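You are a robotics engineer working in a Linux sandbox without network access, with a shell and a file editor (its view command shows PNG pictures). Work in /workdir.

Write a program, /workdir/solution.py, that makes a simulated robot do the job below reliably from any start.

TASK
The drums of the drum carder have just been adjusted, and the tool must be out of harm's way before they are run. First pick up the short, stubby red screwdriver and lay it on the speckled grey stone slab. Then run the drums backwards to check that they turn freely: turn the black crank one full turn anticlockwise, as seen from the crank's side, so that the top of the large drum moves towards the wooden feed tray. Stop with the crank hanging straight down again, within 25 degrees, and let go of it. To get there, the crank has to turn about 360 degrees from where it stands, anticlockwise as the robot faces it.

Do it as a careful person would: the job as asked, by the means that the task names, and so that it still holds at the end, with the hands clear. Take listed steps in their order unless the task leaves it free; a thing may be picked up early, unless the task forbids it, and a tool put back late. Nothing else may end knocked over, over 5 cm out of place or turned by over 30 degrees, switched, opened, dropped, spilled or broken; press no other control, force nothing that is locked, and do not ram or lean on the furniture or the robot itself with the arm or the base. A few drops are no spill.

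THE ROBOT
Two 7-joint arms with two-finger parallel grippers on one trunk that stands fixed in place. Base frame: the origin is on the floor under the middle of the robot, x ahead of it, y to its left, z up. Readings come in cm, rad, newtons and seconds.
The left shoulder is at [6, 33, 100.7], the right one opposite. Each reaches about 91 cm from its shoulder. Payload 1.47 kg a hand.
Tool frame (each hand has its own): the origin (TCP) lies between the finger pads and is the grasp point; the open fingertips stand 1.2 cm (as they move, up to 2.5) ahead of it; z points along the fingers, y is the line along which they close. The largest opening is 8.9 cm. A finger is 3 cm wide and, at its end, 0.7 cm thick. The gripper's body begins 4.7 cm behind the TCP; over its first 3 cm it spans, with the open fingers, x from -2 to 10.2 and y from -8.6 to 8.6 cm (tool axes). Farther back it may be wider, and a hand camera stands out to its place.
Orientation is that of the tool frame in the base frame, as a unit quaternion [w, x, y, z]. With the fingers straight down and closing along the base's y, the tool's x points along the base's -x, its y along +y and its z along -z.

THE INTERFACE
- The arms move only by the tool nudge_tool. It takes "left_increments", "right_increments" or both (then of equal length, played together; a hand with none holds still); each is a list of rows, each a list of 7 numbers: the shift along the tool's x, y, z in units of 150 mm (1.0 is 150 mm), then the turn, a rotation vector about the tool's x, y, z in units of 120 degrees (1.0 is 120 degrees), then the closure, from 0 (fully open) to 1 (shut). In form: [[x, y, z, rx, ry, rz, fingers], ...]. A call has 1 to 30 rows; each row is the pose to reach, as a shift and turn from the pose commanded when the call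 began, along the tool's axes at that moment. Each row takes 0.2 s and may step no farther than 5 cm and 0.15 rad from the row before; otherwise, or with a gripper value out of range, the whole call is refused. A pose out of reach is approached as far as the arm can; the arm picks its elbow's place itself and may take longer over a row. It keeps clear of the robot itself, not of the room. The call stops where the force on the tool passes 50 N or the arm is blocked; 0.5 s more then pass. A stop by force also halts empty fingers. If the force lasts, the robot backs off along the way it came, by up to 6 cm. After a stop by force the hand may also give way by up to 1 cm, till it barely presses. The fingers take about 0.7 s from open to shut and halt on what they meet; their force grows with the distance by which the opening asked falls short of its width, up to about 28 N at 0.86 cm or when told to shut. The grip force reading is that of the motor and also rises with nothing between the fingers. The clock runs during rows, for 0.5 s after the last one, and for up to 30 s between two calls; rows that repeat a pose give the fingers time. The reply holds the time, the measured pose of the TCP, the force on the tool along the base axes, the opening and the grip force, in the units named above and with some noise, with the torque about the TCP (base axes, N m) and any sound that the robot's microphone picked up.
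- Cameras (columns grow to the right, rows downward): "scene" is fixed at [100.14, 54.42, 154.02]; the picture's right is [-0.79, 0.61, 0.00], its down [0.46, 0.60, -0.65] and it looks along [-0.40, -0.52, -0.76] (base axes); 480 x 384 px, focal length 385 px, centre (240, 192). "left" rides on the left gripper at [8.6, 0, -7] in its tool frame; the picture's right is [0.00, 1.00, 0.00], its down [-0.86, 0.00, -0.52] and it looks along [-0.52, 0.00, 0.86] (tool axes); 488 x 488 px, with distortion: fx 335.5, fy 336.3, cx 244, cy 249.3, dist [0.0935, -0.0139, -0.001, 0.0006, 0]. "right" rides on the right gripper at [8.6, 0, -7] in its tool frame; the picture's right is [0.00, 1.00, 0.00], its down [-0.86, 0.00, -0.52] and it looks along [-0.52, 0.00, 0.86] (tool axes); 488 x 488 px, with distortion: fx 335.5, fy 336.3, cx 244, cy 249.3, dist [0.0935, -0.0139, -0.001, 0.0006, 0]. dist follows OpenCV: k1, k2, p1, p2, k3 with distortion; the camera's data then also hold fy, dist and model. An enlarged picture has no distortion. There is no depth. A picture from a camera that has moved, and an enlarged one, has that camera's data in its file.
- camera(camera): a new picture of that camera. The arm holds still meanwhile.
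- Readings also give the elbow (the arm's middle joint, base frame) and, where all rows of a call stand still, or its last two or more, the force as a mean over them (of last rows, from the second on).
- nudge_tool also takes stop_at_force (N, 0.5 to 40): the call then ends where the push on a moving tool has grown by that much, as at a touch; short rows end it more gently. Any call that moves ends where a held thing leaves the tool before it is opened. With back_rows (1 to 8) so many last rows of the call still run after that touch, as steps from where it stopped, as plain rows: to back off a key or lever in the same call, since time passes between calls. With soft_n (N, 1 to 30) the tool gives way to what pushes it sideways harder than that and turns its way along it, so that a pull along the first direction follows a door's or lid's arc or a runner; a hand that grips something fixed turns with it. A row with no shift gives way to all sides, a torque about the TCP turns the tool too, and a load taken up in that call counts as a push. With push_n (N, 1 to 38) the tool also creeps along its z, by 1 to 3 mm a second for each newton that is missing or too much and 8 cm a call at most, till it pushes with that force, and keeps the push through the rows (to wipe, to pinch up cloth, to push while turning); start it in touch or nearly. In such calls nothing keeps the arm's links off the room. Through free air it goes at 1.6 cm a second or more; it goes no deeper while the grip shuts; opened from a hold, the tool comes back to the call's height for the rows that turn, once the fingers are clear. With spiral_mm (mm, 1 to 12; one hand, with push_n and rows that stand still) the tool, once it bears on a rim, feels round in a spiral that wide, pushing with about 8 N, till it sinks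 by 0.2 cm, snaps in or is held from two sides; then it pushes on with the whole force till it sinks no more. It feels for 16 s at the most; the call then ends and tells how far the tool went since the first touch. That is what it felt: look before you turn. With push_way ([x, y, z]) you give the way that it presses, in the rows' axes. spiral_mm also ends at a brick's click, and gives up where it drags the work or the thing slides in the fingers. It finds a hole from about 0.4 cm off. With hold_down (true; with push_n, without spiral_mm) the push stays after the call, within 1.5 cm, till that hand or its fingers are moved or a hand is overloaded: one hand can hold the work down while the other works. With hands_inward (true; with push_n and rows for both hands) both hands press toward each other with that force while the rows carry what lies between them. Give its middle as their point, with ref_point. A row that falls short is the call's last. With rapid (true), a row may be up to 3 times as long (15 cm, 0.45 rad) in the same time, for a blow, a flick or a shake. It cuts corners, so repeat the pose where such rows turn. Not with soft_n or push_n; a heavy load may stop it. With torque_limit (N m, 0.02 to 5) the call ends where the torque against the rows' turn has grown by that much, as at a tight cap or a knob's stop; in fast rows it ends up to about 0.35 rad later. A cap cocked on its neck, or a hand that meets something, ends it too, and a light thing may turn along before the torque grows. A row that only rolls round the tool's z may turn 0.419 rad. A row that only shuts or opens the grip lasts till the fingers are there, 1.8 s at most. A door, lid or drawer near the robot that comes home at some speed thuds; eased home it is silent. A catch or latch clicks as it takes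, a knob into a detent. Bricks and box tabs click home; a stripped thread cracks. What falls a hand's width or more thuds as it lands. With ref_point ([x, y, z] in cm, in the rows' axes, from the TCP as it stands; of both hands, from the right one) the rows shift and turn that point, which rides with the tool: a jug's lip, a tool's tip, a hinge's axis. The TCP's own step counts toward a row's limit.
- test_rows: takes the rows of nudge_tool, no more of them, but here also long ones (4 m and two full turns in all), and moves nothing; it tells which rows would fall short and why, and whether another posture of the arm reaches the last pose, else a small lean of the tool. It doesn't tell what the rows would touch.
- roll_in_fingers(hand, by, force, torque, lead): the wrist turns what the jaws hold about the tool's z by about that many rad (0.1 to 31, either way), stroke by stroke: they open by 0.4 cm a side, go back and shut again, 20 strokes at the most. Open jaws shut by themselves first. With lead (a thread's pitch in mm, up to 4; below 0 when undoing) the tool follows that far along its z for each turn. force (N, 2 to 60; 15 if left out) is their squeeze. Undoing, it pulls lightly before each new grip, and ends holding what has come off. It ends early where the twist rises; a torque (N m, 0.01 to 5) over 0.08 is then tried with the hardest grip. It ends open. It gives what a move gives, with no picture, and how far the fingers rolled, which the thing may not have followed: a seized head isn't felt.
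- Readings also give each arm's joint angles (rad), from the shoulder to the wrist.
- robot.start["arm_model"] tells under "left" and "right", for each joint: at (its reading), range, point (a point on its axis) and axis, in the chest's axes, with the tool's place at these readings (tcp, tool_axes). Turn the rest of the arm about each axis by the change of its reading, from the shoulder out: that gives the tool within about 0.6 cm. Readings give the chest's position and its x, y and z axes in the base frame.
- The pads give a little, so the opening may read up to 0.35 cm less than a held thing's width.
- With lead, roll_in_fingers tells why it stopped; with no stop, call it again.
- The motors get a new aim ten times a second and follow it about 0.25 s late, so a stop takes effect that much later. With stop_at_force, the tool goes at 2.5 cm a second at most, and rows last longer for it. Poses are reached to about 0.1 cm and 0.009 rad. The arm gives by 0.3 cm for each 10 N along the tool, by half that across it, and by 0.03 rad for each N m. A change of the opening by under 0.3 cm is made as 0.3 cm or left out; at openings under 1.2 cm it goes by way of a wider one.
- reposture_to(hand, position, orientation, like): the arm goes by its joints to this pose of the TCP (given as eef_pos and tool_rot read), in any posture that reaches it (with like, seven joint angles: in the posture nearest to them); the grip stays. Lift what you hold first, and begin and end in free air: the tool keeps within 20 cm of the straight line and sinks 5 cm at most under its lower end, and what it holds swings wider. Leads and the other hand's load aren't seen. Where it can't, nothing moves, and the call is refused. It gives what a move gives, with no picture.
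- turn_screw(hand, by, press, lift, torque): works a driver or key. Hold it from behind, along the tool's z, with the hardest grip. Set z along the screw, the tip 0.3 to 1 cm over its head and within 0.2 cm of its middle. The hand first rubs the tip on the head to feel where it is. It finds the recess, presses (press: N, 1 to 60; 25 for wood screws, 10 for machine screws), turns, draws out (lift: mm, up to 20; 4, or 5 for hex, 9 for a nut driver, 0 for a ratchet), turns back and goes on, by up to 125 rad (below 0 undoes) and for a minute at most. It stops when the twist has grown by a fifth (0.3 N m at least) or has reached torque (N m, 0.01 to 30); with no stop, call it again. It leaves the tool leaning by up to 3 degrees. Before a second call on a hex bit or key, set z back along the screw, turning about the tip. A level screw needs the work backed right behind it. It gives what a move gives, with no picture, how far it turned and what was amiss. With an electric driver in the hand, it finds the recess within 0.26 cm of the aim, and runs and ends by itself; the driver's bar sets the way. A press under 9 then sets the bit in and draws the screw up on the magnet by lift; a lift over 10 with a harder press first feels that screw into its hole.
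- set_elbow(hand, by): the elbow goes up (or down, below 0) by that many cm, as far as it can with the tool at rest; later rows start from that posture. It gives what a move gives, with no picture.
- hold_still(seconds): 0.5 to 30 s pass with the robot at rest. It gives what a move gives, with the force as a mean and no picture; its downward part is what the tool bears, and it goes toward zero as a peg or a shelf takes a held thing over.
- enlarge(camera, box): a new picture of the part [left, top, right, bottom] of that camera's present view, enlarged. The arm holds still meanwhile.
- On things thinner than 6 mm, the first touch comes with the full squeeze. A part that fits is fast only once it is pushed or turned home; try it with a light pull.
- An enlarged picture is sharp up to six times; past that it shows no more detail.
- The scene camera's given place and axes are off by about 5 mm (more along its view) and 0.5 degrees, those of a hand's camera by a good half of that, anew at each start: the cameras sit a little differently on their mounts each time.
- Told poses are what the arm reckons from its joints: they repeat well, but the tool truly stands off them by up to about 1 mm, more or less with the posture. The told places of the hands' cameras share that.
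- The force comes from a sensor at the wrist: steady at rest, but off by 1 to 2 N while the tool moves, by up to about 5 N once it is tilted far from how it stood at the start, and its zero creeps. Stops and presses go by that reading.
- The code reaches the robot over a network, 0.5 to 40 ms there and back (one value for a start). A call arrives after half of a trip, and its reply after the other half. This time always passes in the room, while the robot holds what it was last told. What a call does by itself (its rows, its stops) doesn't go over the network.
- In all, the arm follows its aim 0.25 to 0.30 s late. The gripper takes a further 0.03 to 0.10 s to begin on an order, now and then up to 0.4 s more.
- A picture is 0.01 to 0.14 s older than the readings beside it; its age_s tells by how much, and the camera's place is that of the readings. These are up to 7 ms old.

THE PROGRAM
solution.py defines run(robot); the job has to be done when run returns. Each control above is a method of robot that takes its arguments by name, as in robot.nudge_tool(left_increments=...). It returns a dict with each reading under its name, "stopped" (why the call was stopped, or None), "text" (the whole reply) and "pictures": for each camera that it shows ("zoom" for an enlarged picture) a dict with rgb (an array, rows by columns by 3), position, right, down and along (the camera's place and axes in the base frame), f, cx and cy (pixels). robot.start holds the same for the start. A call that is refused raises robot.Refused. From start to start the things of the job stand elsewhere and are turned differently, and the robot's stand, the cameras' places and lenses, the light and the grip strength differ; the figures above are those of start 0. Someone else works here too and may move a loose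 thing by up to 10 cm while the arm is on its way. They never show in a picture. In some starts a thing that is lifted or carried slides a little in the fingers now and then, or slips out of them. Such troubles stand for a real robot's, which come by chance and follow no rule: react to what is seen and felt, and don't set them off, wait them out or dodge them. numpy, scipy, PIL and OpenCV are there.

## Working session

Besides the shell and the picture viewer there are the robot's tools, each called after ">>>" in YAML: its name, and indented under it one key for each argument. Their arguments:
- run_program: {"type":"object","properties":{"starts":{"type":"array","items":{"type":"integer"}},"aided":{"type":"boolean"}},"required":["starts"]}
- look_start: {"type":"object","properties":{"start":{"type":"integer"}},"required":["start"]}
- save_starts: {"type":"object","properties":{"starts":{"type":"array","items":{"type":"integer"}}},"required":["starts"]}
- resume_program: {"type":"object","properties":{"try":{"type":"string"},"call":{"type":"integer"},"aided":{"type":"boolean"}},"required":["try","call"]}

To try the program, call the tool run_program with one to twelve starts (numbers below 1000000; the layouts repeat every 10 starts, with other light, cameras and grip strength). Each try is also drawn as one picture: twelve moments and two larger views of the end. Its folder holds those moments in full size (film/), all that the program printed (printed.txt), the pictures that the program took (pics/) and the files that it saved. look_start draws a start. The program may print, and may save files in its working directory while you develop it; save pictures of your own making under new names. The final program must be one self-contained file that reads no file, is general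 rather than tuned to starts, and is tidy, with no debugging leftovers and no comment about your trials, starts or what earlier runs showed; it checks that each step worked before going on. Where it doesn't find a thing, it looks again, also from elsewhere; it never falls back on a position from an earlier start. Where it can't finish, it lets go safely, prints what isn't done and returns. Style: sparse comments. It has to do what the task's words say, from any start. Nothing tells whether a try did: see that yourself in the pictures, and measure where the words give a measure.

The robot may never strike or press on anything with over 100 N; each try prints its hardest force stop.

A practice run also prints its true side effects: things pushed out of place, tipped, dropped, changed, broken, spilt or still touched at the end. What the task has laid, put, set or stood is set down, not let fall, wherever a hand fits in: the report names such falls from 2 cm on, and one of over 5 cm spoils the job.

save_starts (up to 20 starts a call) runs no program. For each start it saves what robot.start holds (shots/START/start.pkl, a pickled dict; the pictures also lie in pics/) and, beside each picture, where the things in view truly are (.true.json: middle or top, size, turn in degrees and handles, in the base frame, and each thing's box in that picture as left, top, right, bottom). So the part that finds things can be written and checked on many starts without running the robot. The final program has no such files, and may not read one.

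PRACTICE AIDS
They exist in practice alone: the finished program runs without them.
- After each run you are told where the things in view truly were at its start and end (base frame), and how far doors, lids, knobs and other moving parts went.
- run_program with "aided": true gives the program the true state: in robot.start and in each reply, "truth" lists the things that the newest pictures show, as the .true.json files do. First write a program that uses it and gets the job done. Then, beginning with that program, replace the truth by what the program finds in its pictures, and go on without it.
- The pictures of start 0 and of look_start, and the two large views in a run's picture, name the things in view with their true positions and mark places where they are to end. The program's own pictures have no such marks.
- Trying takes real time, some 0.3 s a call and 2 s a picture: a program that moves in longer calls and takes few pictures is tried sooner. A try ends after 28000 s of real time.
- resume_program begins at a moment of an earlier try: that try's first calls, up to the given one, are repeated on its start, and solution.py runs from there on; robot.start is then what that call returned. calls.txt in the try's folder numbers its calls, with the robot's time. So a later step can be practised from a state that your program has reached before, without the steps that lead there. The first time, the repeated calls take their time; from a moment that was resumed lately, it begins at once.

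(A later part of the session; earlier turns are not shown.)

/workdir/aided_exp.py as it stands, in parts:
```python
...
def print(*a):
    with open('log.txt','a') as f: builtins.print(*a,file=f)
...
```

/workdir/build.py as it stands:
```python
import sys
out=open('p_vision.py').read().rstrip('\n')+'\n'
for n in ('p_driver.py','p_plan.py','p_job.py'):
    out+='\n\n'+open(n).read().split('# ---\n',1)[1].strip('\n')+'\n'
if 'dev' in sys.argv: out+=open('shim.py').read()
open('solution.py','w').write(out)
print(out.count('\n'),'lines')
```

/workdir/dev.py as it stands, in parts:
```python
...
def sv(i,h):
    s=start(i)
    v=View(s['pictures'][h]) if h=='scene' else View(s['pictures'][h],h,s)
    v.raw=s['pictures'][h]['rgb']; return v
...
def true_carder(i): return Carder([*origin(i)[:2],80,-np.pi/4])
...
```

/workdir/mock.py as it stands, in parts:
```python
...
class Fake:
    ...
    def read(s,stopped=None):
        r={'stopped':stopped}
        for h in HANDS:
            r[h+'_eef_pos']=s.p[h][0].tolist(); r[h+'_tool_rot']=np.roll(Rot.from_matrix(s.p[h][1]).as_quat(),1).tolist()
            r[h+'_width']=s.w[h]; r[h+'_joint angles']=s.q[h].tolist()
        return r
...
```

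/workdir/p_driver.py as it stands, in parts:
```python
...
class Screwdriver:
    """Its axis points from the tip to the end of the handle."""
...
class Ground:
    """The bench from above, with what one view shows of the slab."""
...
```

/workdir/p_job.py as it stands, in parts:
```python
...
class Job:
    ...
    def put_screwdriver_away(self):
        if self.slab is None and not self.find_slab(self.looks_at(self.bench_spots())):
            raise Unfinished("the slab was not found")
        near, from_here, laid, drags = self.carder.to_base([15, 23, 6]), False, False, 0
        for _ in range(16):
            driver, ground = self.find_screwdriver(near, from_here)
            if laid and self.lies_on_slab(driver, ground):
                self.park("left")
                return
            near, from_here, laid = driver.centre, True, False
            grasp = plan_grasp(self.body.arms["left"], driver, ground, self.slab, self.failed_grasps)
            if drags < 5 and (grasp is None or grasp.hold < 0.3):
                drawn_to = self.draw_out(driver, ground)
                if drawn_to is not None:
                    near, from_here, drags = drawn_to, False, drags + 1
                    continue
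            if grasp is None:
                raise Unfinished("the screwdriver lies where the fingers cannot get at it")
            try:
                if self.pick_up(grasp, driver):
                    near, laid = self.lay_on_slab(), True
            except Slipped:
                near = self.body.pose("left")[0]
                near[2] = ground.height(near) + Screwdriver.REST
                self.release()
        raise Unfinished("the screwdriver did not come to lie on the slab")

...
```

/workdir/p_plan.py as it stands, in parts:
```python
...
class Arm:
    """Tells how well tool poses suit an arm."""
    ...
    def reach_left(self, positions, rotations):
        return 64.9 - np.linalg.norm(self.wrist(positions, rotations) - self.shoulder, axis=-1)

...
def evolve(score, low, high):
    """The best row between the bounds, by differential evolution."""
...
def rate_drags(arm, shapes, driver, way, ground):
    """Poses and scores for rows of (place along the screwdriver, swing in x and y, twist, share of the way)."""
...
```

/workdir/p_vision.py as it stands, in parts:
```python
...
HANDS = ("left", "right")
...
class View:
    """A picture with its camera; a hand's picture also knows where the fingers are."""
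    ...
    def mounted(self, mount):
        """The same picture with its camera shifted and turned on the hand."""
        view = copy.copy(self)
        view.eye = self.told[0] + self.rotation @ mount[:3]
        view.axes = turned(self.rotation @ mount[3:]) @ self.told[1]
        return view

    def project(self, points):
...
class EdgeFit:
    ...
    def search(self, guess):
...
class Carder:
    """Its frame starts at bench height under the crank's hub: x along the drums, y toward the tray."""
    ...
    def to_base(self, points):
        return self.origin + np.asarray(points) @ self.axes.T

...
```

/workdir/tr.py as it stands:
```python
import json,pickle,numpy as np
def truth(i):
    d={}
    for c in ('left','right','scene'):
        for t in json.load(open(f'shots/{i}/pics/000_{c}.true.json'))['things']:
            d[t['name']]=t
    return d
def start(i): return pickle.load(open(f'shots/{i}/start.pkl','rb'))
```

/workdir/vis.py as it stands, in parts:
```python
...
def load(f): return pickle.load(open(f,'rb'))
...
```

```bash
cd /workdir && cat p_plan.py
```

```text
from p_driver import *
# ---


def aimed(azimuth, tilt, lean=0.0):
    """The tool's axes with the camera toward the azimuth and the fingers tilted that way from straight down."""
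    angles = np.stack(np.broadcast_arrays(azimuth, np.negative(lean), np.negative(tilt)), -1)
    return Rot.from_euler("ZXY", angles).as_matrix() * [1, -1, -1]


def swing_and_twist(rotation):
    """Splits the tool's axes into a turn about the vertical and a swing of the fingers from straight down."""
    axis = np.cross(-UP, rotation[..., 2])
    swing = unit(axis + 1e-12) * np.arccos(np.clip(-rotation[..., 2:, 2], -1, 1))
    twist = turned(-swing) @ rotation
    return swing, np.arctan2(twist[..., 1, 0], twist[..., 0, 0])


@lru_cache
def hand_points(opening):
    """Points on the fingers and on the rest of the hand, in the tool frame."""
    finger = finger_points(opening)
    body = [lattice((-x, x), (-5.1, 5.1), (z, z), gap=1.3) for z, x in ((-4.7, 2), (-6, 2.3), (-8.5, 2.7), (-12, 3.2))]
    body += [lattice((-5.5, -3), (-1.7, 1.7), (-12, -8.2), gap=1.8), lattice((7.4, 10.9), (-1.4, 1.4), (-10, -6.4), gap=2)]
    body += [arc(z, (0, 0), 4.4, np.arange(0, 360, 36))[:, ::-1] for z in (-15, -19, -24)]
    return np.vstack([finger, finger * [1, -1, 1]]), np.vstack(body)


def placed(points, positions, rotations):
    return positions[:, None] + points @ rotations.transpose(0, 2, 1)


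def way_out(rotation):
    """The direction in which the fingers come and go: between up and back, along their pads."""
    up = unit(UP - rotation[..., 2:, 1] * rotation[..., 1])
    return unit(up - rotation[..., 2])


def shortfall(value, least):
    return np.maximum(least - value, 0)


class Arm:
    """Tells how well tool poses suit an arm."""

    def __init__(self, hand, start):
        model = start["arm_model"][hand]
        self.hand = hand
        self.shoulder = start["chest position"] + np.array(model["point"][0]) @ start["chest axes"]
        self.roll_sense = -np.sign(np.dot(model["axis"][-1], model["tool_axes"][2]))

    def bearing(self, position):
        away = position - self.shoulder
        return np.arctan2(away[..., 1], away[..., 0])

    def wrist(self, positions, rotations):
        fingers = rotations[..., 2]
        inward = self.shoulder - positions
        return positions - 24.7 * fingers + 7.6 * unit(inward - fingers * (inward * fingers).sum(-1, keepdims=True))

    def reach_left(self, positions, rotations):
        return 64.9 - np.linalg.norm(self.wrist(positions, rotations) - self.shoulder, axis=-1)

    def drawn_in(self, positions, rotations):
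        """The positions, drawn level toward the shoulder where they lie out of reach."""
        inward = unit((self.shoulder - positions) * [1, 1, 0])
        return positions + 1.15 * inward * shortfall(self.reach_left(positions, rotations), 0.4)[:, None]

    def strain(self, positions, rotations, carder):
        """Zero where the arm reaches the pose with its last joint in range and its forearm off the carder."""
        twist = abs(wrapped(swing_and_twist(rotations)[1] - self.bearing(positions)))
        wrist = self.wrist(positions, rotations)
        inward = unit(self.shoulder - wrist)
        forearm = wrist + np.linspace(0, 24, 5)[:, None, None] * (inward + 0.2 * UP)
        bulge = 5.2 + 4 * abs(unit(np.cross(rotations[..., 2], inward))[:, 2])
        room = np.minimum(carder.clearance(forearm).min(0), wrist[:, 2] - carder.origin[2] - 3) - bulge
        return (0.3 * shortfall(self.reach_left(positions, rotations), 0.6) + 3 * shortfall(-twist, -2.4)
                + 0.3 * shortfall(room, 0))


def evolve(score, low, high):
    """The best row between the bounds, by differential evolution."""
    rows = rng.uniform(low, high, (500, len(low)))
    scores = score(rows)
    for _ in range(36):
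        best = np.argsort(-scores)[:36]
        rows, scores = rows[best], scores[best]
        first, second, third = rows[rng.integers(len(rows), size=(3, 48))]
        trials = np.clip(first + rng.uniform(0.3, 1.0, (48, 1)) * (second - third), low, high)
        rows, scores = np.vstack([rows, trials]), np.r_[scores, score(trials)]
    return rows[scores.argmax()]


@dataclass(frozen=True)
class Pinch:
    """A kind of grip: the stretch of the screwdriver that it takes and the widths that go with it."""

    stretch: tuple
    opening: float
    held: tuple
    camera_side: int = 1

    def fits(self, width):
        return self.held[0] < width < self.held[1]


PINCHES = [Pinch((-4.4, -1.3), opening, (0.3, 0.95)) for opening in (1.3, 1.7, 2.3, 3.1)]
PINCHES += [Pinch((1.5, 4.2), 4.6, (1.9, 3.4), side) for side in (1, -1)]


@dataclass
class Grasp:
    pinch: Pinch
    shape: np.ndarray
    position: np.ndarray
    rotation: np.ndarray
    held: Screwdriver
    hold: float
    score: float


def rate_grasps(arm, pinch, shapes, driver, ground, slab):
    """Poses and scores for rows of (place along the screwdriver, tilt, lean, skew); below zero won't do."""
    along, tilt, lean, skew = shapes.T
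    fingers, body = hand_points(pinch.opening)
    tip, side = tip_ahead(pinch.held[0]), pinch.camera_side
    rotations = driver.axes @ aimed(skew, tilt, lean) * [side, side, 1]
    axes = driver.axes @ turned(skew[:, None] * UP)
    up = np.cross(rotations[..., 1], axes[..., 0]) * side
    positions = driver.at(along) - 1.2 * up - tip * rotations[..., 2]
    tips = placed(fingers, positions, rotations)
    sunk = shortfall((tips[..., 2] - ground.height(tips)).min(1), 0.15 + tip - tip_ahead(pinch.opening))
    positions += up * (sunk / np.maximum(up[:, 2], 0.3))[:, None]

    # The screwdriver swings into line with the pads as they close.
    def in_line(stations):
        return driver.at(along)[:, None] + (stations - along[:, None])[..., None] * axes[:, None, :, 0]

    taken = (in_line(np.linspace(*pinch.stretch, 16)) - positions[:, None]) @ rotations
    inset = np.minimum(1.5 - abs(taken[..., 0]), tip - 0.1 - taken[..., 2])
    hold = np.clip(inset, 0, 0.6).mean(1) * np.ptp(pinch.stretch)
    swung = (ground.carder.clearance(in_line(np.array([-4.6, -0.6, 2, 4]))) - [0.3, 1.4, 1.4, 1.4]).min(1)

    points = placed(np.vstack([fingers, body]), positions, rotations)
    tips, rest = points[:, :len(fingers)], points[:, len(fingers):]
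    out = way_out(rotations)[:, None]
    room = np.min([ground.carder.clearance(points + back * out).min(1) + 0.03 * back for back in (0, 1.5, 4, 7)], 0)
    room = np.minimum(room, (rest[..., 2] - ground.height(rest)).min(1) - 1)
    spare = np.min([driver.distance(tips + back * out).min(1) for back in (0, 0.8)], 0)
    if pinch.stretch[1] < driver.COLLAR:
        nose = ((placed(fingers[fingers[:, 2] > tip - 0.5] * [1, 0, 1], positions, rotations)
                 - driver.at(along)[:, None]) @ axes)
        nose = driver.centre + (nose + along[:, None, None] * [1, 0, 0]) @ driver.axes.T
        spare = np.minimum(spare, driver.handle_distance(nose).min(1))

    onward = 8.0
    if slab is not None:
        swing = np.arccos(-rotations[:, 2, 2])
        onward = arm.reach_left(slab - 2 * heading(arm.bearing(slab)), aimed(arm.bearing(slab), swing))
    merit = (3 + np.minimum(hold, 0.9) + np.minimum(room, 0.9) + 1.5 * np.minimum(spare, 0.6) + np.minimum(swung, 0.2)
             + 0.12 * np.minimum(arm.reach_left(positions, rotations), 3) + 0.03 * np.clip(onward, -10, 8)
             - 0.6 * abs(skew) - 0.25 * abs(lean) - 0.1 * abs(tilt - 0.4 * side))
    fault = (shortfall(room, 0.1) + shortfall(spare, 0.22) + 3 * shortfall(hold, 0.1) + shortfall(swung, -0.5)
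             + arm.strain(positions, rotations, ground.carder)
             + 0.3 * shortfall(arm.reach_left(positions + 7 * out[:, 0], rotations), 0.3))
    return positions, rotations, hold, np.where(fault > 0, -fault, merit)


def plan_grasp(arm, driver, ground, slab, failed=()):
    """The best grasp of the screwdriver that is unlike those that failed, or None."""
    def best_of(pinch):
        def score(shapes):
            scores = rate_grasps(arm, pinch, shapes, driver, ground, slab)[-1]
            for other in failed:
                alike = (other.pinch.stretch == pinch.stretch) & (abs(shapes - other.shape)[:, 1:].max(1) < 0.25)
                scores[alike & (scores > 0)] *= 0.7
            return scores

        shape = evolve(score, (pinch.stretch[0] - 1, -1.1, -0.75, -0.7), (pinch.stretch[1] + 0.5, 1.3, 0.75, 0.7))
        (position,), (rotation,), (hold,), _ = rate_grasps(arm, pinch, shape[None], driver, ground, slab)
        held = Screwdriver(driver.at(shape[0]), driver.yaw + shape[3], driver.pitch)
        held.centre = held.at(-shape[0])
        return Grasp(pinch, shape, position, rotation, held, hold, score(shape[None])[0])

    best = max(map(best_of, PINCHES), key=lambda grasp: grasp.score)
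    return best if best.score > 0 else None


@dataclass
class Drag:
    hand: str
    position: np.ndarray
    rotation: np.ndarray
    way: np.ndarray
    score: float


def rate_drags(arm, shapes, driver, way, ground):
    """Poses and scores for rows of (place along the screwdriver, swing in x and y, twist, share of the way)."""
    along, twist, share = shapes[:, [0, 3, 4]].T
    rotations = turned(shapes[:, 1:4] * [1, 1, 0]) @ aimed(twist + arm.bearing(driver.centre), 0.0)
    points = placed(np.vstack(hand_points(0.0)), np.zeros((len(shapes), 3)), rotations)
    lowness = np.exp((points[..., 2:].min(1, keepdims=True) - points[..., 2:]) / 0.03)
    tops = driver.at(along) + np.outer(np.interp(along, *driver.HANDLE), UP)
    positions = tops - (points * lowness).sum(1) / lowness.sum(1)
    points += positions[:, None]
    drawn = np.outer(share, way)
    steps = [0 * drawn, drawn / 2, drawn, drawn + UP, UP + 0 * drawn, UP + 3 * way_out(rotations)]
    room = np.min([ground.carder.clearance(points + step[:, None]).min(1) for step in steps], 0)
    merit = (3 + np.minimum(room, 1.2) + 1.5 * share + 0.15 * np.minimum(arm.reach_left(positions, rotations), 3)
             - 0.5 * np.linalg.norm(shapes[:, 1:3], axis=1) - 0.1 * abs(twist) - 0.1 * abs(along - 2))
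    fault = shortfall(room, 0.25) + sum(arm.strain(positions + step, rotations, ground.carder) for step in (0, drawn))
    return positions, rotations, np.where(fault > 0, -fault, merit)


def plan_drag(arms, driver, way, ground):
    """How shut fingers can press on the handle and draw it along the way, or None."""
    def best_of(arm):
        shape = evolve(lambda shapes: rate_drags(arm, shapes, driver, way, ground)[-1],
                       (-0.4, -1.25, -1.25, -1.7, 0.3), (3.4, 1.25, 1.25, 1.7, 1))
        (position,), (rotation,), (score,) = rate_drags(arm, shape[None], driver, way, ground)
        return Drag(arm.hand, position, rotation, shape[4] * way, score)

    best = max(map(best_of, arms), key=lambda drag: drag.score * (1.15 if drag.hand == "left" else 1))
    return best if best.score > 0 else None


def plan_laying(arm, grasp, slab, carder):
    """The tool's pose that lays the held screwdriver level near the slab's middle, and how it then lies; or None."""
    spots = slab + [0 * UP, *(radius * heading(angle) for radius in (1.5, 3, 4.5) for angle in np.arange(8) * np.pi / 4)]
    turns = np.radians(np.arange(-180, 180, 6))
    index, turn = (grid.ravel() for grid in np.meshgrid(np.arange(len(spots)), turns))
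    centres, yaws = spots[index] + Screwdriver.REST * UP, grasp.held.yaw + turn
    carried = turned(yaws[:, None] * UP) @ grasp.held.axes.T
    positions, rotations = centres + carried @ (grasp.position - grasp.held.centre), carried @ grasp.rotation
    points = placed(np.vstack(hand_points(grasp.pinch.opening)), positions, rotations)
    positions[:, 2] += shortfall(points[..., 2].min(1), slab[2] + 0.1)
    body = placed(np.outer([-4.6, -0.6, 2, 4], [1, 0, 0]), centres, turned(yaws[:, None] * UP))
    room = np.minimum(carder.clearance(points).min(1), carder.clearance(body).min(1) - 1.5)
    merit = (0.5 * np.minimum(room, 3) + 0.2 * np.minimum(arm.reach_left(positions, rotations), 4)
             - 0.6 * abs(turn) - 0.15 * ((spots[index] - slab) ** 2).sum(1))
    merit[(room < 0.15) | (arm.strain(positions, rotations, carder) > 0)] = -np.inf
    k = merit.argmax()
    return (positions[k], rotations[k], Screwdriver(centres[k], yaws[k])) if merit[k] > -np.inf else None


def plan_look(arm, spot, azimuth, carder):
    """A pose from which the hand's camera has the spot in view beyond the fingers."""
    back = np.arange(12, 40, 2.0)
    positions = spot + 15 * UP - np.outer(back, heading(azimuth))
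    rotations = aimed(azimuth, np.arctan2(back, 26) + 0.36)
    room = carder.clearance(placed(np.vstack(hand_points(OPEN)), positions, rotations)).min(1)
    usable = np.flatnonzero((room > 2) & (arm.strain(positions, rotations, carder) == 0))
    return (positions[usable[0]], rotations[usable[0]]) if len(usable) else None
```

```bash
cd /workdir && cat mock.py | head -120; grep -n "class Carder" -A75 p_vision.py
```

```text
import os; os.environ['OMP_NUM_THREADS']='1'; os.environ['OPENBLAS_NUM_THREADS']='1'
import sys, pickle
from dev import start, sv, true_carder
import p_job, kin
from p_job import *
from multiprocessing import Pool
cv2.setNumThreads(1)
class Fake:
    class Refused(Exception): pass
    def __init__(s,i):
        s.start=start(i); s.k={h:kin.Arm(s.start,h) for h in HANDS}; s.m={h:Arm(h,s.start) for h in HANDS}
        s.q={h:np.array(s.start[h+'_joint angles']) for h in HANDS}; s.w={h:OPEN for h in HANDS}
        s.p={h:tool_pose(s.start,h) for h in HANDS}; s.c=true_carder(i); s.notes=[]; s.room=9; s.job=None; s.held=0; s.where=''
    def read(s,stopped=None):
        r={'stopped':stopped}
        for h in HANDS:
            r[h+'_eef_pos']=s.p[h][0].tolist(); r[h+'_tool_rot']=np.roll(Rot.from_matrix(s.p[h][1]).as_quat(),1).tolist()
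            r[h+'_width']=s.w[h]; r[h+'_joint angles']=s.q[h].tolist()
        return r
    def reposture_to(s,hand,position,orientation,like):
        R=Rot.from_quat(np.roll(orientation,-1)).as_matrix()
        q,e=s.k[hand].ik(np.array(position),R,like); assert e<0.1
        s.q[hand]=q; s.p[hand]=np.array(position),R; return s.read()
    def nudge_tool(s,left_increments=None,right_increments=None,**o):
        h='left' if left_increments else 'right'; rows=np.array(left_increments or right_increments)
        assert len(rows)<=30
        p0,R0=s.p[h]; last=np.zeros(6)
        for row in rows:
            if np.linalg.norm(row[:3]-last[:3])*15>5 or (Rot.from_rotvec(last[3:6]*2.094).inv()*Rot.from_rotvec(row[3:6]*2.094)).magnitude()>0.15: s.notes.append('REFUSED')
            last=row
        want=(1-rows[-1,6])*OPEN
        s.w[h]=max(want,s.held if h=='left' else 0)
        for row in rows:
            p=p0+R0@row[:3]*15; R=R0@turned(row[3:6]*np.radians(120))
            q,e=s.k[h].ik(p,R,s.q[h],25)
            if s.m[h].reach_left(p,R)<-0.05 or e>0.5:
                s.notes.append(f'short[{s.where} {h[0]} reach {s.m[h].reach_left(p,R):.1f} e {e:.1f} q {q.round(1)}]'); break
            s.q[h]=q; s.p[h]=p,R
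            pts=np.vstack(hand_points(round(s.w[h],1)))
            room=s.c.clearance(pts@R.T+p).min()
            if room<-0.05: k=s.c.clearance(pts@R.T+p).argmin(); s.notes.append(f'hit[{s.where} {h[0]} {room:.1f} tcp {s.c.to_own(p).round(1)} tool {pts[k].round(1)} at {s.c.to_own(pts[k]@R.T+p).round(1)} reach {s.m[h].reach_left(p,R):.1f}]\n')
            if h=='left' and s.job.grasp:
                g=s.job.grasp; load=(g.held.surface()-g.position)@g.rotation
                room=s.c.clearance(load@R.T+p).min()
                if room<-0.45: s.notes.append(f'loadhit[{s.where} {room:.1f}]')
            if o.get('stop_at_force')==3 and p[2]<s.job.drag.position[2]+0.01: return s.read('touch')
        return s.read()
def trial(x):
    i,a,b,yaw,dslab=x
    F=Fake(i); J=Job(F); F.job=J; c=J.carder=F.c; G=Ground(sv(i,'scene'),c); J.slab=G.slab_middle()+dslab
    z=G.height(c.to_base([a,b,0]))+1.33
    st={'d':Screwdriver(np.r_[c.to_base([a,b,0])[:2],z],np.radians(-45+yaw))}; out=[]
    J.look=lambda *a:None
    def seen(view,near): return st['d'],G
    J.screwdriver_in=seen
    J.find_slab=lambda v:True
    J.lies_on_slab=lambda d,g:True
    class GG(Ground):
        def __init__(s,*a): pass
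        def carries(s,*a): return True
    p_job.Ground=GG
    def pd(*a):
        J.drag=r=plan_drag(*a)
        out.append('drag'+(r.hand[0] if r else '-'))
        if r: st['d']=Screwdriver(st['d'].centre+r.way,st['d'].yaw)
        return r
    p_job.plan_drag=pd
    for n in ('draw_out','pick_up','lay_on_slab','release','lift','carry','find_screwdriver','park'):
        def wrap(n=n,f=getattr(J,n)):
            def g(*a):
                old=F.where; F.where=n
                if n=='release': F.held=0
                if n=='pick_up': F.held=np.mean(a[0].pinch.held); out.append(f'G{a[0].pinch.stretch[0]:.0f} {np.degrees(a[0].shape[1:]).round()} h{a[0].hold:.1f}')
                r=f(*a); F.where=old
                if n=='lay_on_slab': st['d']=Screwdriver(r,0); out.append(f'off {np.linalg.norm((r-J.slab)[:2]):.1f}')
                return r
            setattr(J,n,g)
        wrap()
    try:
        J.raise_hands(); J.put_screwdriver_away(); ok=True
    except Unfinished as e: ok=False; out.append('FAIL '+str(e))
    notes=list(dict.fromkeys(F.notes))
    return ok,notes,f'L{i} a{a:.1f} b{b:.1f} y{yaw:.0f} ds{dslab[:2].round()} '+' '.join(out)+' '+' '.join(notes[:4])
if __name__=='__main__':
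    r=np.random.default_rng(int(sys.argv[1])); X=[]
    while len(X)<int(sys.argv[2]):
        d=r.uniform(4,10); t=r.uniform(0,6.283); a,b=15.3+d*np.cos(t),23.3+d*np.sin(t)
        if 9.5<a<24.8 and 19.2<b<25.1: X.append((int(r.integers(10)),a,b,r.uniform(-5,5),np.zeros(3)))
    X[0]=(6,10.2,19.6,-3,np.zeros(3))
    n=0
    with Pool(2) as p:
        for ok,notes,line in p.imap(trial,X):
            n+=ok
            if notes or not ok or '-v' in sys.argv: print(line,flush=True)
    print(n,'of',len(X))
217:class Carder:
218-    """Its frame starts at bench height under the crank's hub: x along the drums, y toward the tray."""
219-
220-    TRAY_FLOOR, CRANK_RADIUS = 4.6, 10.38
221-    LARGE, SMALL = (0, 10), (13.6, 8.9)
222-    EDGES = pieces(
223-        chain((2.95, 20, 9.25), (2.95, 23.55, 6.55), (2.95, 28.1, 6.55), (31.3, 28.1, 6.55), (31.3, 23.5, 6.55))
224-        + chain((4.45, 24, 6.55), (4.45, 26.6, 6.55), (29.55, 26.6, 6.55), (29.55, 23.5, 6.55))
225-        + chain((2.95, -11.7, 7), (2.95, -11.7, 4.05), (2.95, 28.1, 4.05), (31.3, 28.1, 4.05), (31.3, 28.1, 6.55))
226-        + chain((2.95, -7.5, 9.25), (2.95, -7.5, 12.9), (2.95, 6.15, 12.9), (2.95, 6.15, 9.25), (2.95, 9, 9.25))
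227-        + chain((2.95, 10.8, 12.4), (2.95, 19.65, 12.4), (2.95, 19.65, 9.25), (2.95, 10.8, 9.25))
228-        + chain((4.45, -7.5, 12.9), (4.45, 6.15, 12.9))
229-        + chain(*arc(5.05, LARGE, 8.4, np.linspace(-75, 75, 13)))
230-        + chain(*arc(28.4, (13.6, 9.3), 8.35, np.linspace(0, 115, 11))), 1.5)
231-
232-    def __init__(self, place):
233-        self.place = np.array(place, float)
234-        self.origin, self.axes = self.place[:3], turned(self.place[3] * UP)
235-
236-    def to_base(self, points):
237-        return self.origin + np.asarray(points) @ self.axes.T
238-
239-    def to_own(self, points):
240-        return (points - self.origin) @ self.axes
241-
242-    @classmethod
243-    def distance(cls, points):
244-        """From points in its frame to its walls and drums."""
245-        ramp = np.minimum(points[..., 2] - 6.55, (points[..., 1:] - [20, 9.25]) @ [0.605, 0.796])
246-        walls = [np.maximum(box_distance(points, (x, -11.7, 0), (x + 1.6, 28.1, 9.25)), ramp) for x in (2.95, 29.6)]
247-        return np.min(walls + [
248-            box_distance(points, (3, 26.6, 4), (31.2, 28.1, 6.55)),
249-            box_distance(points, (2.95, -7.5, 9), (4.45, 6.15, 12.9)),
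250-            box_distance(points, (2.95, 9.8, 9), (4.9, 19.65, 12.4)),
251-            box_distance(points, (-1.5, -3, -1.5), (2, 1.6, 11.6)),
252-            drum_distance(points, 5.2, 28, cls.LARGE, 8.4), drum_distance(points, 7, 27, cls.LARGE, 9.8),
253-            drum_distance(points, 5.2, 28, cls.SMALL, 4.4), drum_distance(points, 28, 29, cls.SMALL, 8.4)], 0)
254-
255-    @classmethod
256-    @lru_cache
257-    def distance_grid(cls):
258-        return cls.distance(np.moveaxis(np.mgrid[-14:44:0.4, -20:42:0.4, -2:30:0.4], 0, -1).astype(np.float32))
259-
260-    def clearance(self, points):
261-        cells = (self.to_own(points) - [-14, -20, -2]) / 0.4
262-        return map_coordinates(self.distance_grid(), np.moveaxis(cells, -1, 0), order=1, mode="nearest")
263-
264-    def covers(self, points):
265-        x, y, _ = np.moveaxis(self.to_own(points), -1, 0)
266-        return (x > 2.95) & (x < 31.3) & (y > -11.7) & (y < 28.1)
267-
268-    def crank_point(self, angle, along, radius=CRANK_RADIUS):
269-        return self.to_base(arc(along, self.LARGE, -radius, np.degrees(np.atleast_1d(angle))))
270-
271-    def visible_edges(self, view):
272-        middles = self.EDGES.mean(1)
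273-        sight = middles[:, None] + unit(self.to_own(view.eye) - middles)[:, None] * np.r_[0.4:4:0.3, 4:35][:, None]
274-        floor = box_distance(sight, (3, 0, 4.05), (31.2, 28, self.TRAY_FLOOR))
275-        free = np.minimum(self.distance(sight), floor).min(1) > -0.12
276-        return self.EDGES[free & view.shows(view.project(self.to_base(self.EDGES))).all(1)]
277-
278-
279-def guess_carders(view):
280-    """Places where the colours fit grey drums behind a pale wooden tray, the best first."""
281-    warmth = view.log[..., 0] - view.log[..., 2]
282-    light = view.log.mean(-1) - np.median(view.log.mean(-1))
283-    grey = np.exp(-((warmth + 0.05) / 0.25) ** 2 - (light / 0.8) ** 2)
284-    pale = np.exp(-((warmth - 0.6) / 0.35) ** 2) * np.clip(2.5 * light, 0, 1)
285-    wood = np.exp(-((warmth - 0.85) / 0.4) ** 2)
286-    parts = [
287-        (grey, np.vstack([arc(x, Carder.LARGE, 9.5, np.arange(-20, 61, 20)) for x in (8, 14, 20, 26)])),
288-        (grey, np.vstack([arc(x, Carder.SMALL, 4, np.array([0, 45])) for x in (8, 14, 20, 26)])),
289-        (pale, [(x, y, 6) for x in (4, 9, 15, 21, 26, 30) for y in (24, 27)]),
290-        (wood, [(3, y, 6.5) for y in range(-10, 27, 4)] + list(arc(28, Carder.SMALL, 7, np.arange(0, 91, 30))))]
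291-    parts = [(cv2.GaussianBlur(image, (0, 0), 2), np.array(points, float)) for image, points in parts]
292-
```

```bash
cd /workdir && cat > t38.py <<'E'
import os; os.environ['OMP_NUM_THREADS']='1'; os.environ['OPENBLAS_NUM_THREADS']='1'
import sys
from dev import start, sv, true_carder
from p_job import *
from multiprocessing import Pool
def f(x):
    i,a,b=x
    s=start(i); c=true_carder(i); G=Ground(sv(i,'scene'),c)
    d=Screwdriver(c.to_base([a,b,5.93]),np.radians(-45))
    way=(c.to_base((15.3,23.5,0))-d.centre)*[1,1,0]
    out=[]
    for h in HANDS:
        arm=Arm(h,s)
        sh=evolve(lambda shapes: rate_drags(arm, shapes, d, way, G)[-1],(-0.4, -1.25, -1.25, -1.7, 0.3), (3.4, 1.25, 1.25, 1.7, 1))
        (p,),(R,),(sc,)=rate_drags(arm,sh[None],d,way,G)
        out.append(f'{h[0]} {sc:5.2f} reach {arm.reach_left(p,R):4.1f} tilt {np.degrees(np.arccos(-R[2,2])):3.0f} al {sh[0]:.1f}')
    return f'L{i} a{a} b{b} '+' | '.join(out)
if __name__=='__main__':
    X=[(9,a,b) for a in (21,22,23,24,24.8) for b in (21,22.5,23.5,24.8)]+[(i,24.8,24.8) for i in (0,3,1)]
    with Pool(2) as p:
        for l in p.imap(f,X): print(l,flush=True)
E
python3 t38.py
```

```text
L9 a21 b21 l -0.50 reach -1.1 tilt  67 al -0.4 | r  5.16 reach  0.6 tilt  30 al -0.4
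L9 a21 b22.5 l -0.43 reach -0.8 tilt  68 al -0.4 | r  4.89 reach  0.6 tilt  36 al -0.4
L9 a21 b23.5 l -0.42 reach -0.8 tilt  68 al -0.4 | r  4.89 reach  0.6 tilt  39 al -0.4
L9 a21 b24.8 l -0.49 reach -1.0 tilt  68 al -0.4 | r  3.91 reach  0.7 tilt  39 al -0.4
L9 a22 b21 l -0.85 reach -2.2 tilt  65 al -0.2 | r  4.95 reach  0.6 tilt  32 al -0.4
L9 a22 b22.5 l -0.71 reach -1.8 tilt  68 al -0.4 | r  4.62 reach  0.7 tilt  38 al -0.4
L9 a22 b23.5 l -0.69 reach -1.7 tilt  68 al -0.4 | r  4.50 reach  0.6 tilt  38 al -0.2
L9 a22 b24.8 l -0.80 reach -2.1 tilt  67 al -0.4 | r -0.06 reach  0.4 tilt  40 al -0.4
L9 a23 b21 l -1.16 reach -3.3 tilt  60 al -0.4 | r  4.75 reach  0.6 tilt  33 al -0.4
L9 a23 b22.5 l -1.19 reach -3.4 tilt  58 al -0.4 | r  4.43 reach  0.6 tilt  38 al -0.4
L9 a23 b23.5 l -1.06 reach -2.9 tilt  63 al -0.4 | r -0.03 reach  0.5 tilt  39 al -0.3
L9 a23 b24.8 l -1.19 reach -3.4 tilt  63 al -0.3 | r -0.20 reach -0.1 tilt  40 al -0.4
L9 a24 b21 l -1.46 reach -4.3 tilt  58 al -0.4 | r  4.50 reach  0.6 tilt  35 al -0.4
L9 a24 b22.5 l -1.42 reach -4.1 tilt  58 al -0.4 | r  4.12 reach  0.6 tilt  39 al -0.4
L9 a24 b23.5 l -1.42 reach -4.1 tilt  59 al -0.4 | r -0.12 reach  0.2 tilt  39 al -0.4
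L9 a24 b24.8 l -1.56 reach -4.6 tilt  59 al -0.3 | r -0.46 reach -0.9 tilt  39 al -0.3
L9 a24.8 b21 l -1.78 reach -5.3 tilt  55 al -0.4 | r  4.33 reach  0.6 tilt  36 al -0.4
L9 a24.8 b22.5 l -1.71 reach -5.1 tilt  56 al -0.4 | r -0.19 reach -0.0 tilt  38 al -0.4
L9 a24.8 b23.5 l -1.78 reach -5.3 tilt  56 al -0.4 | r -0.36 reach -0.3 tilt  40 al -0.3
L9 a24.8 b24.8 l -1.87 reach -5.6 tilt  55 al -0.4 | r -0.48 reach -1.0 tilt  40 al -0.4
L0 a24.8 b24.8 l -1.28 reach -3.7 tilt  61 al -0.4 | r  5.29 reach  1.0 tilt  36 al -0.3
L3 a24.8 b24.8 l -0.42 reach -0.8 tilt  55 al -0.4 | r -0.02 reach  0.5 tilt  37 al -0.3
L1 a24.8 b24.8 l  5.34 reach  2.6 tilt  57 al -0.4 | r  5.27 reach  0.7 tilt  36 al 1.9
```

```bash
cd /workdir && python3 - <<'E'
import glob,re
import numpy as np
P=[]
for f in sorted(glob.glob('runs/*/log.txt')):
    t=open(f).read()
    L=t.split('\n')
    # first shift of the screwdriver before any slip / drag
    seen=[]
    for l in L:
        if 'Slipped' in l or 'plan_drag' in l or 'pick_up  -> True' in l: break
        m=re.search(r'fit_handle.*own \[\s*([-\d.]+)\s+([-\d.]+)\s+([-\d.]+)\] yaw ([-\d.]+).*, ([\d.]+)\)',l)
        if m and float(m.group(5))<0.75: seen.append([float(x) for x in m.groups()[:4]])
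    if seen:
        s=np.array(seen); d=np.linalg.norm(s[:,:2]-[15.4,23.3],axis=1)
        if d.max()>2: print(f.split('/')[1], s[-1], d[-1].round(1))
E
```

```text
009_start1 [ 10.44  21.9    5.93 311.8 ] 5.2
010_start100 [ 21.35  20.11   5.93 312.2 ] 6.8
010_start114 [  9.58  19.45   5.93 316.2 ] 7.0
010_start122 [ 21.23  22.47   5.93 315.4 ] 5.9
012_start114 [ 14.87  23.05   5.93 318.5 ] 0.6
013_start139 [ 22.07  19.83   5.93 311.4 ] 7.5
014_start201 [ 21.65  19.17   5.93 317.2 ] 7.5
014_start206 [ 10.19  19.62   5.93 312.1 ] 6.4
014_start208 [ 21.75  21.05   5.93 311.2 ] 6.7
017_start12 [ 21.42  22.56   5.93 315.1 ] 6.1
017_start13 [ 20.42  19.08   5.93 315.3 ] 6.6
017_start15 [ 21.04  19.99   5.93 317.9 ] 6.5
020_start18 [ 21.28  19.17   5.93 315.  ] 7.2
021_start301 [ 20.87  23.57   5.93 315.3 ] 5.5
021_start306 [  9.65  20.32   5.93 311.3 ] 6.5
021_start308 [ 21.32  23.67   5.93 315.6 ] 5.9
022_start412 [ 21.06  19.71   5.93 310.9 ] 6.7
022_start416 [ 22.35  20.16   5.93 314.3 ] 7.6
022_start419 [ 21.63  19.28   5.93 316.5 ] 7.4
022_start429 [  9.79  21.82   5.93 316.1 ] 5.8
```

```bash
cd /workdir && python3 build.py >/dev/null && cat > t39.py <<'E'
import pickle,sys
from p_job import *
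d=pickle.load(open('runs/022_start415/v05.pkl','rb'))
c=Carder(d['place']); v=View(d['pic'],'left',d['last']).mounted(d['mounts']['left'])
im=cv2.resize(np.ascontiguousarray(d['pic']['rgb'][...,::-1]),None,fx=2,fy=2)
for b in range(4,36,4):
    P=v.project(c.to_base([(a,b,0) for a in np.linspace(-25,3,30)]))*2
    cv2.polylines(im,[P.astype(np.int32)],False,(0,255,255),1); cv2.putText(im,str(b),tuple(P[22].astype(int)),0,0.6,(255,255,0),2)
cv2.imwrite('v/edge.png',im)
E
python3 t39.py
python3 - <<'E'
import glob,re
import numpy as np
for f in sorted(glob.glob('/workdir/runs/*/log.txt')):
    L=open(f).read().split('\n'); C=None; last=None; wait=False
    for l in L:
        m=re.search(r'C\[\[\s*([-\d.]+)\s+([-\d.]+)\s+([-\d.]+)\]',l)
        if m: C=np.array([float(x) for x in m.groups()])
        m=re.match(r'\s+[\d.]+ l n\d+ \[\s*([-\d.]+)\s+([-\d.]+)\s+([-\d.]+)\s*\]',l)
        if m and not wait: last=np.array([float(x) for x in m.groups()])
        if 'lay_on_slab RAISED Slipped' in l: wait=True
        m=re.search(r'fit_handle.*own \[\s*([-\d.]+)\s+([-\d.]+)\s+([-\d.]+)\s*\] yaw ([-\d.]+).*, ([\d.]+)\)',l)
        if m and wait and float(m.group(5))<0.75 and C is not None:
            wait=False; q=last-C; own=np.array([(q[0]-q[1])*.7071,(q[0]+q[1])*.7071,q[2]])
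            if own[0]<6: print(f.split('/')[3], 'tcp',own.round(1),'->',m.groups()[:4])
E
```

```text
010_start119 tcp [-16.5  46.7   6.1] -> ('-12.94', '46.43', '2.93', '318.8')
013_start44 tcp [-17.4  53.3   8.7] -> ('-15.46', '52.55', '2.93', '302.4')
017_start11 tcp [-7.2 36.3 11.8] -> ('-10.87', '32.73', '1.33', '335.4')
017_start13 tcp [-13.   24.4  13.5] -> ('-11.61', '23.94', '2.93', '316.3')
017_start14 tcp [ 2.9 31.1 12.9] -> ('-0.11', '40.58', '1.33', '277.2')
017_start15 tcp [-14.6  23.4  13.2] -> ('-13.77', '23.57', '2.93', '303.5')
017_start15 tcp [-8.7 21.4  8.6] -> ('-10.89', '21.43', '2.93', '305.7')
017_start15 tcp [-15.8  22.7   8.6] -> ('-12.41', '22.68', '2.93', '310.6')
017_start16 tcp [-19.7  23.1  13.1] -> ('-17.11', '25.85', '2.93', '316.6')
017_start19 tcp [ 1.6 30.8 12.7] -> ('-4.', '37.93', '1.33', '357.2')
020_start15 tcp [ 0.7 23.8 13.3] -> ('6.56', '24.69', '5.93', '270.5')
020_start16 tcp [-19.4  22.9  11.4] -> ('-17.09', '22.7', '2.93', '317.8')
020_start17 tcp [ 0.6 25.8 14. ] -> ('6.23', '24.38', '5.93', '279.4')
020_start18 tcp [-9.9 36.7 10.5] -> ('-6.54', '36.79', '2.93', '312.8')
020_start61 tcp [-2.7 32.  12.7] -> ('-7.23', '31.81', '1.33', '321.0')
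022_start415 tcp [-7.2 23.4 13.8] -> ('-0.6', '15.39', '1.33', '75.8')
022_start415 tcp [-2.8 18.1  7. ] -> ('2.81', '19.41', '1.33', '99.3')
022_start416 tcp [-7.5 23.6 13. ] -> ('6.31', '24.68', '5.93', '320.8')
022_start418 tcp [ 2.9 27.7 14. ] -> ('5.69', '24.74', '5.93', '300.8')
```

View /workdir/v/edge.png

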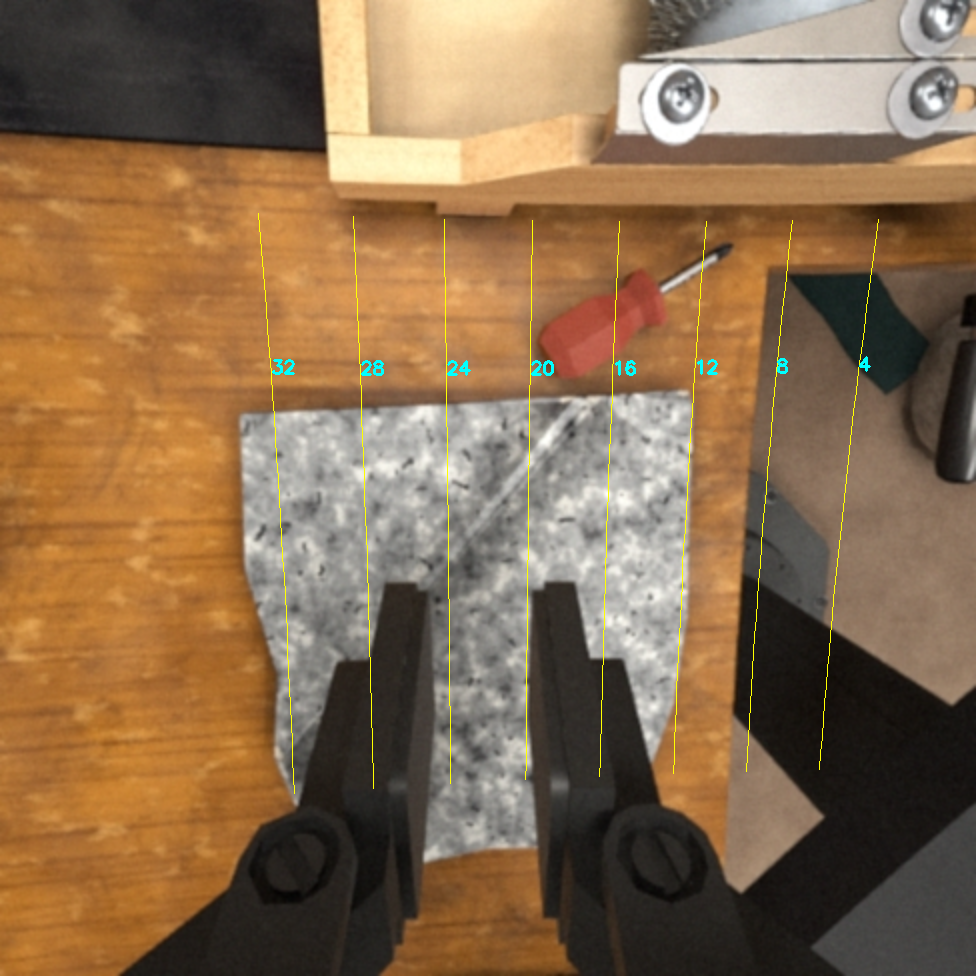

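```bash
cd /workdir && sed -i 's/for _ in range(16):/for _ in range(28):/; s/if drags < 5 and/if drags < 8 and/' p_job.py && grep -n "range(28)\|drags < 8" p_job.py && python3 build.py && sed -n '1,216p' p_vision.py
```

```text
349:        for _ in range(28):
356:            if drags < 8 and (grasp is None or grasp.hold < 0.3):
1227 lines
import copy
from contextlib import suppress
from dataclasses import dataclass
from functools import lru_cache
from itertools import product
from operator import itemgetter

import cv2
import numpy as np
from scipy.ndimage import gaussian_filter1d, map_coordinates
from scipy.optimize import least_squares
from scipy.spatial.transform import Rotation as Rot

UP = np.array([0.0, 0.0, 1.0])
HANDS = ("left", "right")
OPEN = 8.88
BENCH_HEIGHT = 80.0
rng = np.random.default_rng(0)


def unit(v):
    return v / np.linalg.norm(v, axis=-1, keepdims=True)


def heading(angle):
    return np.array([np.cos(angle), np.sin(angle), 0.0])


def turned(rotation_vector):
    return Rot.from_rotvec(rotation_vector).as_matrix()


def wrapped(angle):
    return (angle + np.pi) % (2 * np.pi) - np.pi


def tool_pose(readings, hand):
    w, x, y, z = readings[hand + "_tool_rot"]
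    return np.array(readings[hand + "_eef_pos"], float), Rot.from_quat([x, y, z, w]).as_matrix()


def tip_ahead(opening):
    """How far the fingertips stand ahead of the TCP."""
    return np.sqrt(5.5 ** 2 - (opening / 2 - 0.9) ** 2) - 3.0


def lattice(*spans, gap=0.7):
    """Points along the edges of a box."""
    lines = [np.linspace(low, high, int(np.ceil((high - low) / gap)) + 1) for low, high in spans]
    points = np.stack(np.meshgrid(*lines), -1).reshape(-1, 3)
    return points[np.sum([np.isin(points[:, k], spans[k]) for k in range(3)], 0) >= 2]


def finger_points(opening):
    """The finger on the side of +y with its link, in the tool frame."""
    face, tip = opening / 2, tip_ahead(opening)
    swing = np.arcsin((face - 0.9) / 5.5) + 0.41
    knuckle = [3.5 + 5.7 * np.sin(swing), 5.7 * np.cos(swing) - 9.35]
    link = np.vstack([np.linspace([face + 1.5, tip - 4], knuckle, 8), np.linspace(knuckle, [4.5, -9], 5)])
    return np.vstack([lattice((-1.55, 1.55), (face, face + 0.72), (tip - 4, tip)),
                      lattice((-0.9, 0.9), (face + 1.4, face + 1.4), (tip - 4, tip - 0.9)),
                      lattice((-1.5, 1.5), (face + 1.5, face + 1.5), (tip - 5.2, tip - 4)),
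                      np.insert(link, 0, 0.8, axis=1), np.insert(link, 0, -0.8, axis=1)])


def sample(image, pixels):
    grid = pixels.reshape(len(pixels), -1, 2).astype(np.float32)
    values = cv2.remap(image, grid, None, cv2.INTER_LINEAR, borderMode=cv2.BORDER_REPLICATE)
    return values.reshape(pixels.shape[:-1] + image.shape[2:])


class View:
    """A picture with its camera; a hand's picture also knows where the fingers are."""

    def __init__(self, picture, hand=None, readings=None):
        self.log = np.log(cv2.GaussianBlur(picture["rgb"].astype(np.float32), (0, 0), 0.7) + 12)
        self.told = np.array(picture["position"], float), np.column_stack([picture[k] for k in ("right", "down", "along")])
        self.eye, self.axes = self.told
        self.focal = np.array([picture["f"], picture.get("fy", picture["f"])])
        self.centre = np.array([picture["cx"], picture["cy"]]) - 0.5
        self.dist = np.array(picture.get("dist", np.zeros(5)), float)
        self.hand = hand
        if hand:
            self.position, self.rotation = tool_pose(readings, hand)
            self.opening = readings[hand + "_width"]

    def mounted(self, mount):
        """The same picture with its camera shifted and turned on the hand."""
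        view = copy.copy(self)
        view.eye = self.told[0] + self.rotation @ mount[:3]
        view.axes = turned(self.rotation @ mount[3:]) @ self.told[1]
        return view

    def project(self, points):
        seen = (points - self.eye) @ self.axes
        depth = np.maximum(seen[..., 2], 0.5)
        x, y = seen[..., 0] / depth, seen[..., 1] / depth
        k1, k2, p1, p2, k3 = self.dist
        r2 = np.minimum(x * x + y * y, 2.0)
        gain = 1 + r2 * (k1 + r2 * (k2 + r2 * k3))
        bent = np.stack([x * gain + 2 * p1 * x * y + p2 * (r2 + 2 * x * x),
                         y * gain + p1 * (r2 + 2 * y * y) + 2 * p2 * x * y], -1)
        return bent * self.focal + self.centre

    def rays(self, pixels):
        flat = cv2.undistortPoints(((pixels - self.centre) / self.focal)[:, None], np.eye(3), self.dist)[:, 0]
        return unit(np.column_stack([flat, np.ones(len(flat))])) @ self.axes.T

    def on_level(self, pixels, height):
        rays = self.rays(pixels)
        return self.eye + rays * ((height - self.eye[2]) / np.minimum(rays[:, 2:], -1e-3))

    def inside(self, pixels):
        return np.all((pixels >= 2) & (pixels <= np.array(self.log.shape[1::-1]) - 3), -1)

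    def shows(self, pixels):
        """Whether these pixels are in the picture and not behind the fingers."""
        hidden = np.zeros(self.log.shape[:2], np.uint8)
        for side in (-1, 1) if self.hand else ():
            finger = (finger_points(self.opening) * [1.1, 1, 1] + [0, -0.1, 0.1]) * [1, side, 1]
            corners = self.project(finger @ self.rotation.T + self.position).astype(np.int32)
            cv2.fillConvexPoly(hidden, cv2.convexHull(corners), 1)
        return self.inside(pixels) & (sample(hidden, pixels) == 0)

    def finger_edges(self):
        face, tip = self.opening / 2, tip_ahead(self.opening) - 0.1
        edges = pieces([((1, face, tip), (-1, face, tip)), ((-1.5, face, tip - 0.6), (-1.5, face, tip - 2.4)),
                        ((1.5, face + 0.7, tip - 0.5), (1.5, face + 0.7, tip - 1.2))], 0.5)
        return np.vstack([edges, edges * [1, -1, 1]]) @ self.rotation.T + self.position


def chain(*corners):
    return list(zip(corners[:-1], corners[1:]))


def pieces(segments, length):
    """Cuts line segments into pieces of about that length."""
    cut = []
    for start, end in np.array(segments, float):
        cut += chain(*np.linspace(start, end, max(2, round(np.linalg.norm(end - start) / length) + 1)))
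    return np.array(cut)


class EdgeFit:
    """Fits parameters so that outline(parameters), a list of pieces in pixels per view, lies on edges."""

    def __init__(self, outline, views, spread):
        self.outline, self.views, self.spread = outline, views, np.array(spread, float)

    def measure(self, parameters, reach):
        """Edge strength beside each piece per half pixel, and how each parameter moves the piece."""
        here = self.outline(parameters)
        ends = np.concatenate(here)
        normals = unit((ends[:, 1] - ends[:, 0])[:, ::-1] * [1, -1] + 1e-9)
        moved = np.array([np.concatenate(self.outline(parameters + step)) for step in np.diag(self.spread / 100)])
        slopes = 100 * ((moved - ends).mean(2) * normals).sum(-1)
        reach = reach(np.linalg.norm(slopes, axis=0).max())
        along = np.linspace(0.06, 0.94, 9)[:, None, None]
        across = np.arange(-2 * reach - 2, 2 * reach + 3)[:, None] / 2 * normals[:, None, None]
        spots = ends[:, None, :1] * (1 - along) + ends[:, None, 1:] * along + across
        groups = np.split(spots, np.cumsum([len(part) for part in here])[:-1])
        colours = np.concatenate([sample(v.log, g).mean(1) for v, g in zip(self.views, groups) if len(g)])
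        step = np.linalg.norm(colours[:, 4:] - colours[:, :-4], axis=-1)
        return step / (step + 0.3), slopes, reach

    def search(self, guess):
        best = np.array(guess, float)
        for stage in (1.0, 0.35):
            strength, slopes, reach = self.measure(best, lambda sway: int(np.clip(3 * stage * sway, 6, 90)))
            shift, scale, rows = 0 * best, np.eye(len(best)) * stage, np.arange(len(strength))
            for count in (3000, 600, 400, 300, 300, 300):
                blur = np.clip(0.5 * np.median(np.linalg.norm(scale @ slopes, axis=0)), 0.7, 8)
                trials = shift + np.vstack([0 * shift, rng.normal(size=(count, len(best))) @ scale])
                places = np.clip(np.rint(2 * (trials @ slopes + reach)), 0, 4 * reach).astype(int)
                score = gaussian_filter1d(strength, blur, axis=1)[rows, places].mean(1)
                score -= 0.01 * (((best - guess) / self.spread + trials) ** 2).sum(1)
                elite = trials[np.argsort(-score)[:24]]
                shift, scale = elite[0], np.linalg.cholesky(np.cov(elite.T) + 0.1 * scale.T @ scale).T
            best = best + shift * self.spread
        return best

    def settle(self, guess, expected):
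        """The nearest best fit, and the share of the pieces that lie on an edge there."""
        best = np.array(guess, float)
        for window in (4, 4, 3, 2, 2):
            strength, slopes, reach = self.measure(best, lambda sway: 7)
            offsets = np.arange(-2 * reach, 2 * reach + 1) / 2
            peaks = np.argmax(strength * np.exp(-0.5 * (offsets / window) ** 2), 1)
            around = strength ** 4 * np.exp(-0.5 * (offsets - offsets[peaks, None]) ** 2) + 1e-12
            gaps, sure = around @ offsets / around.sum(1), strength[np.arange(len(peaks)), peaks]
            shift = 0 * best
            for _ in range(4):
                weights = sure / (1 + ((gaps - shift @ slopes) / (0.4 * window)) ** 2)
                shift = np.linalg.solve((slopes * weights) @ slopes.T + np.eye(len(best)),
                                        slopes @ (weights * gaps) + (expected - best) / self.spread)
            best = best + shift * self.spread
        return best, float(np.mean((sure > 0.2) & (np.abs(gaps) < 1.5)))


def box_distance(points, low, high):
    beyond = np.maximum(np.subtract(low, points), points - high)
    return np.linalg.norm(np.maximum(beyond, 0), axis=-1) + np.minimum(beyond.max(-1), 0)


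def drum_distance(points, start, end, middle, radius):
    beyond = np.stack([np.linalg.norm(points[..., 1:] - middle, axis=-1) - radius,
                       np.maximum(start - points[..., 0], points[..., 0] - end)], -1)
    return np.linalg.norm(np.maximum(beyond, 0), axis=-1) + np.minimum(beyond.max(-1), 0)


def arc(along, middle, radius, angles):
    angles = np.radians(angles)
    return np.column_stack([0 * angles + along, middle[0] + radius * np.sin(angles),
                            middle[1] + radius * np.cos(angles)])
```

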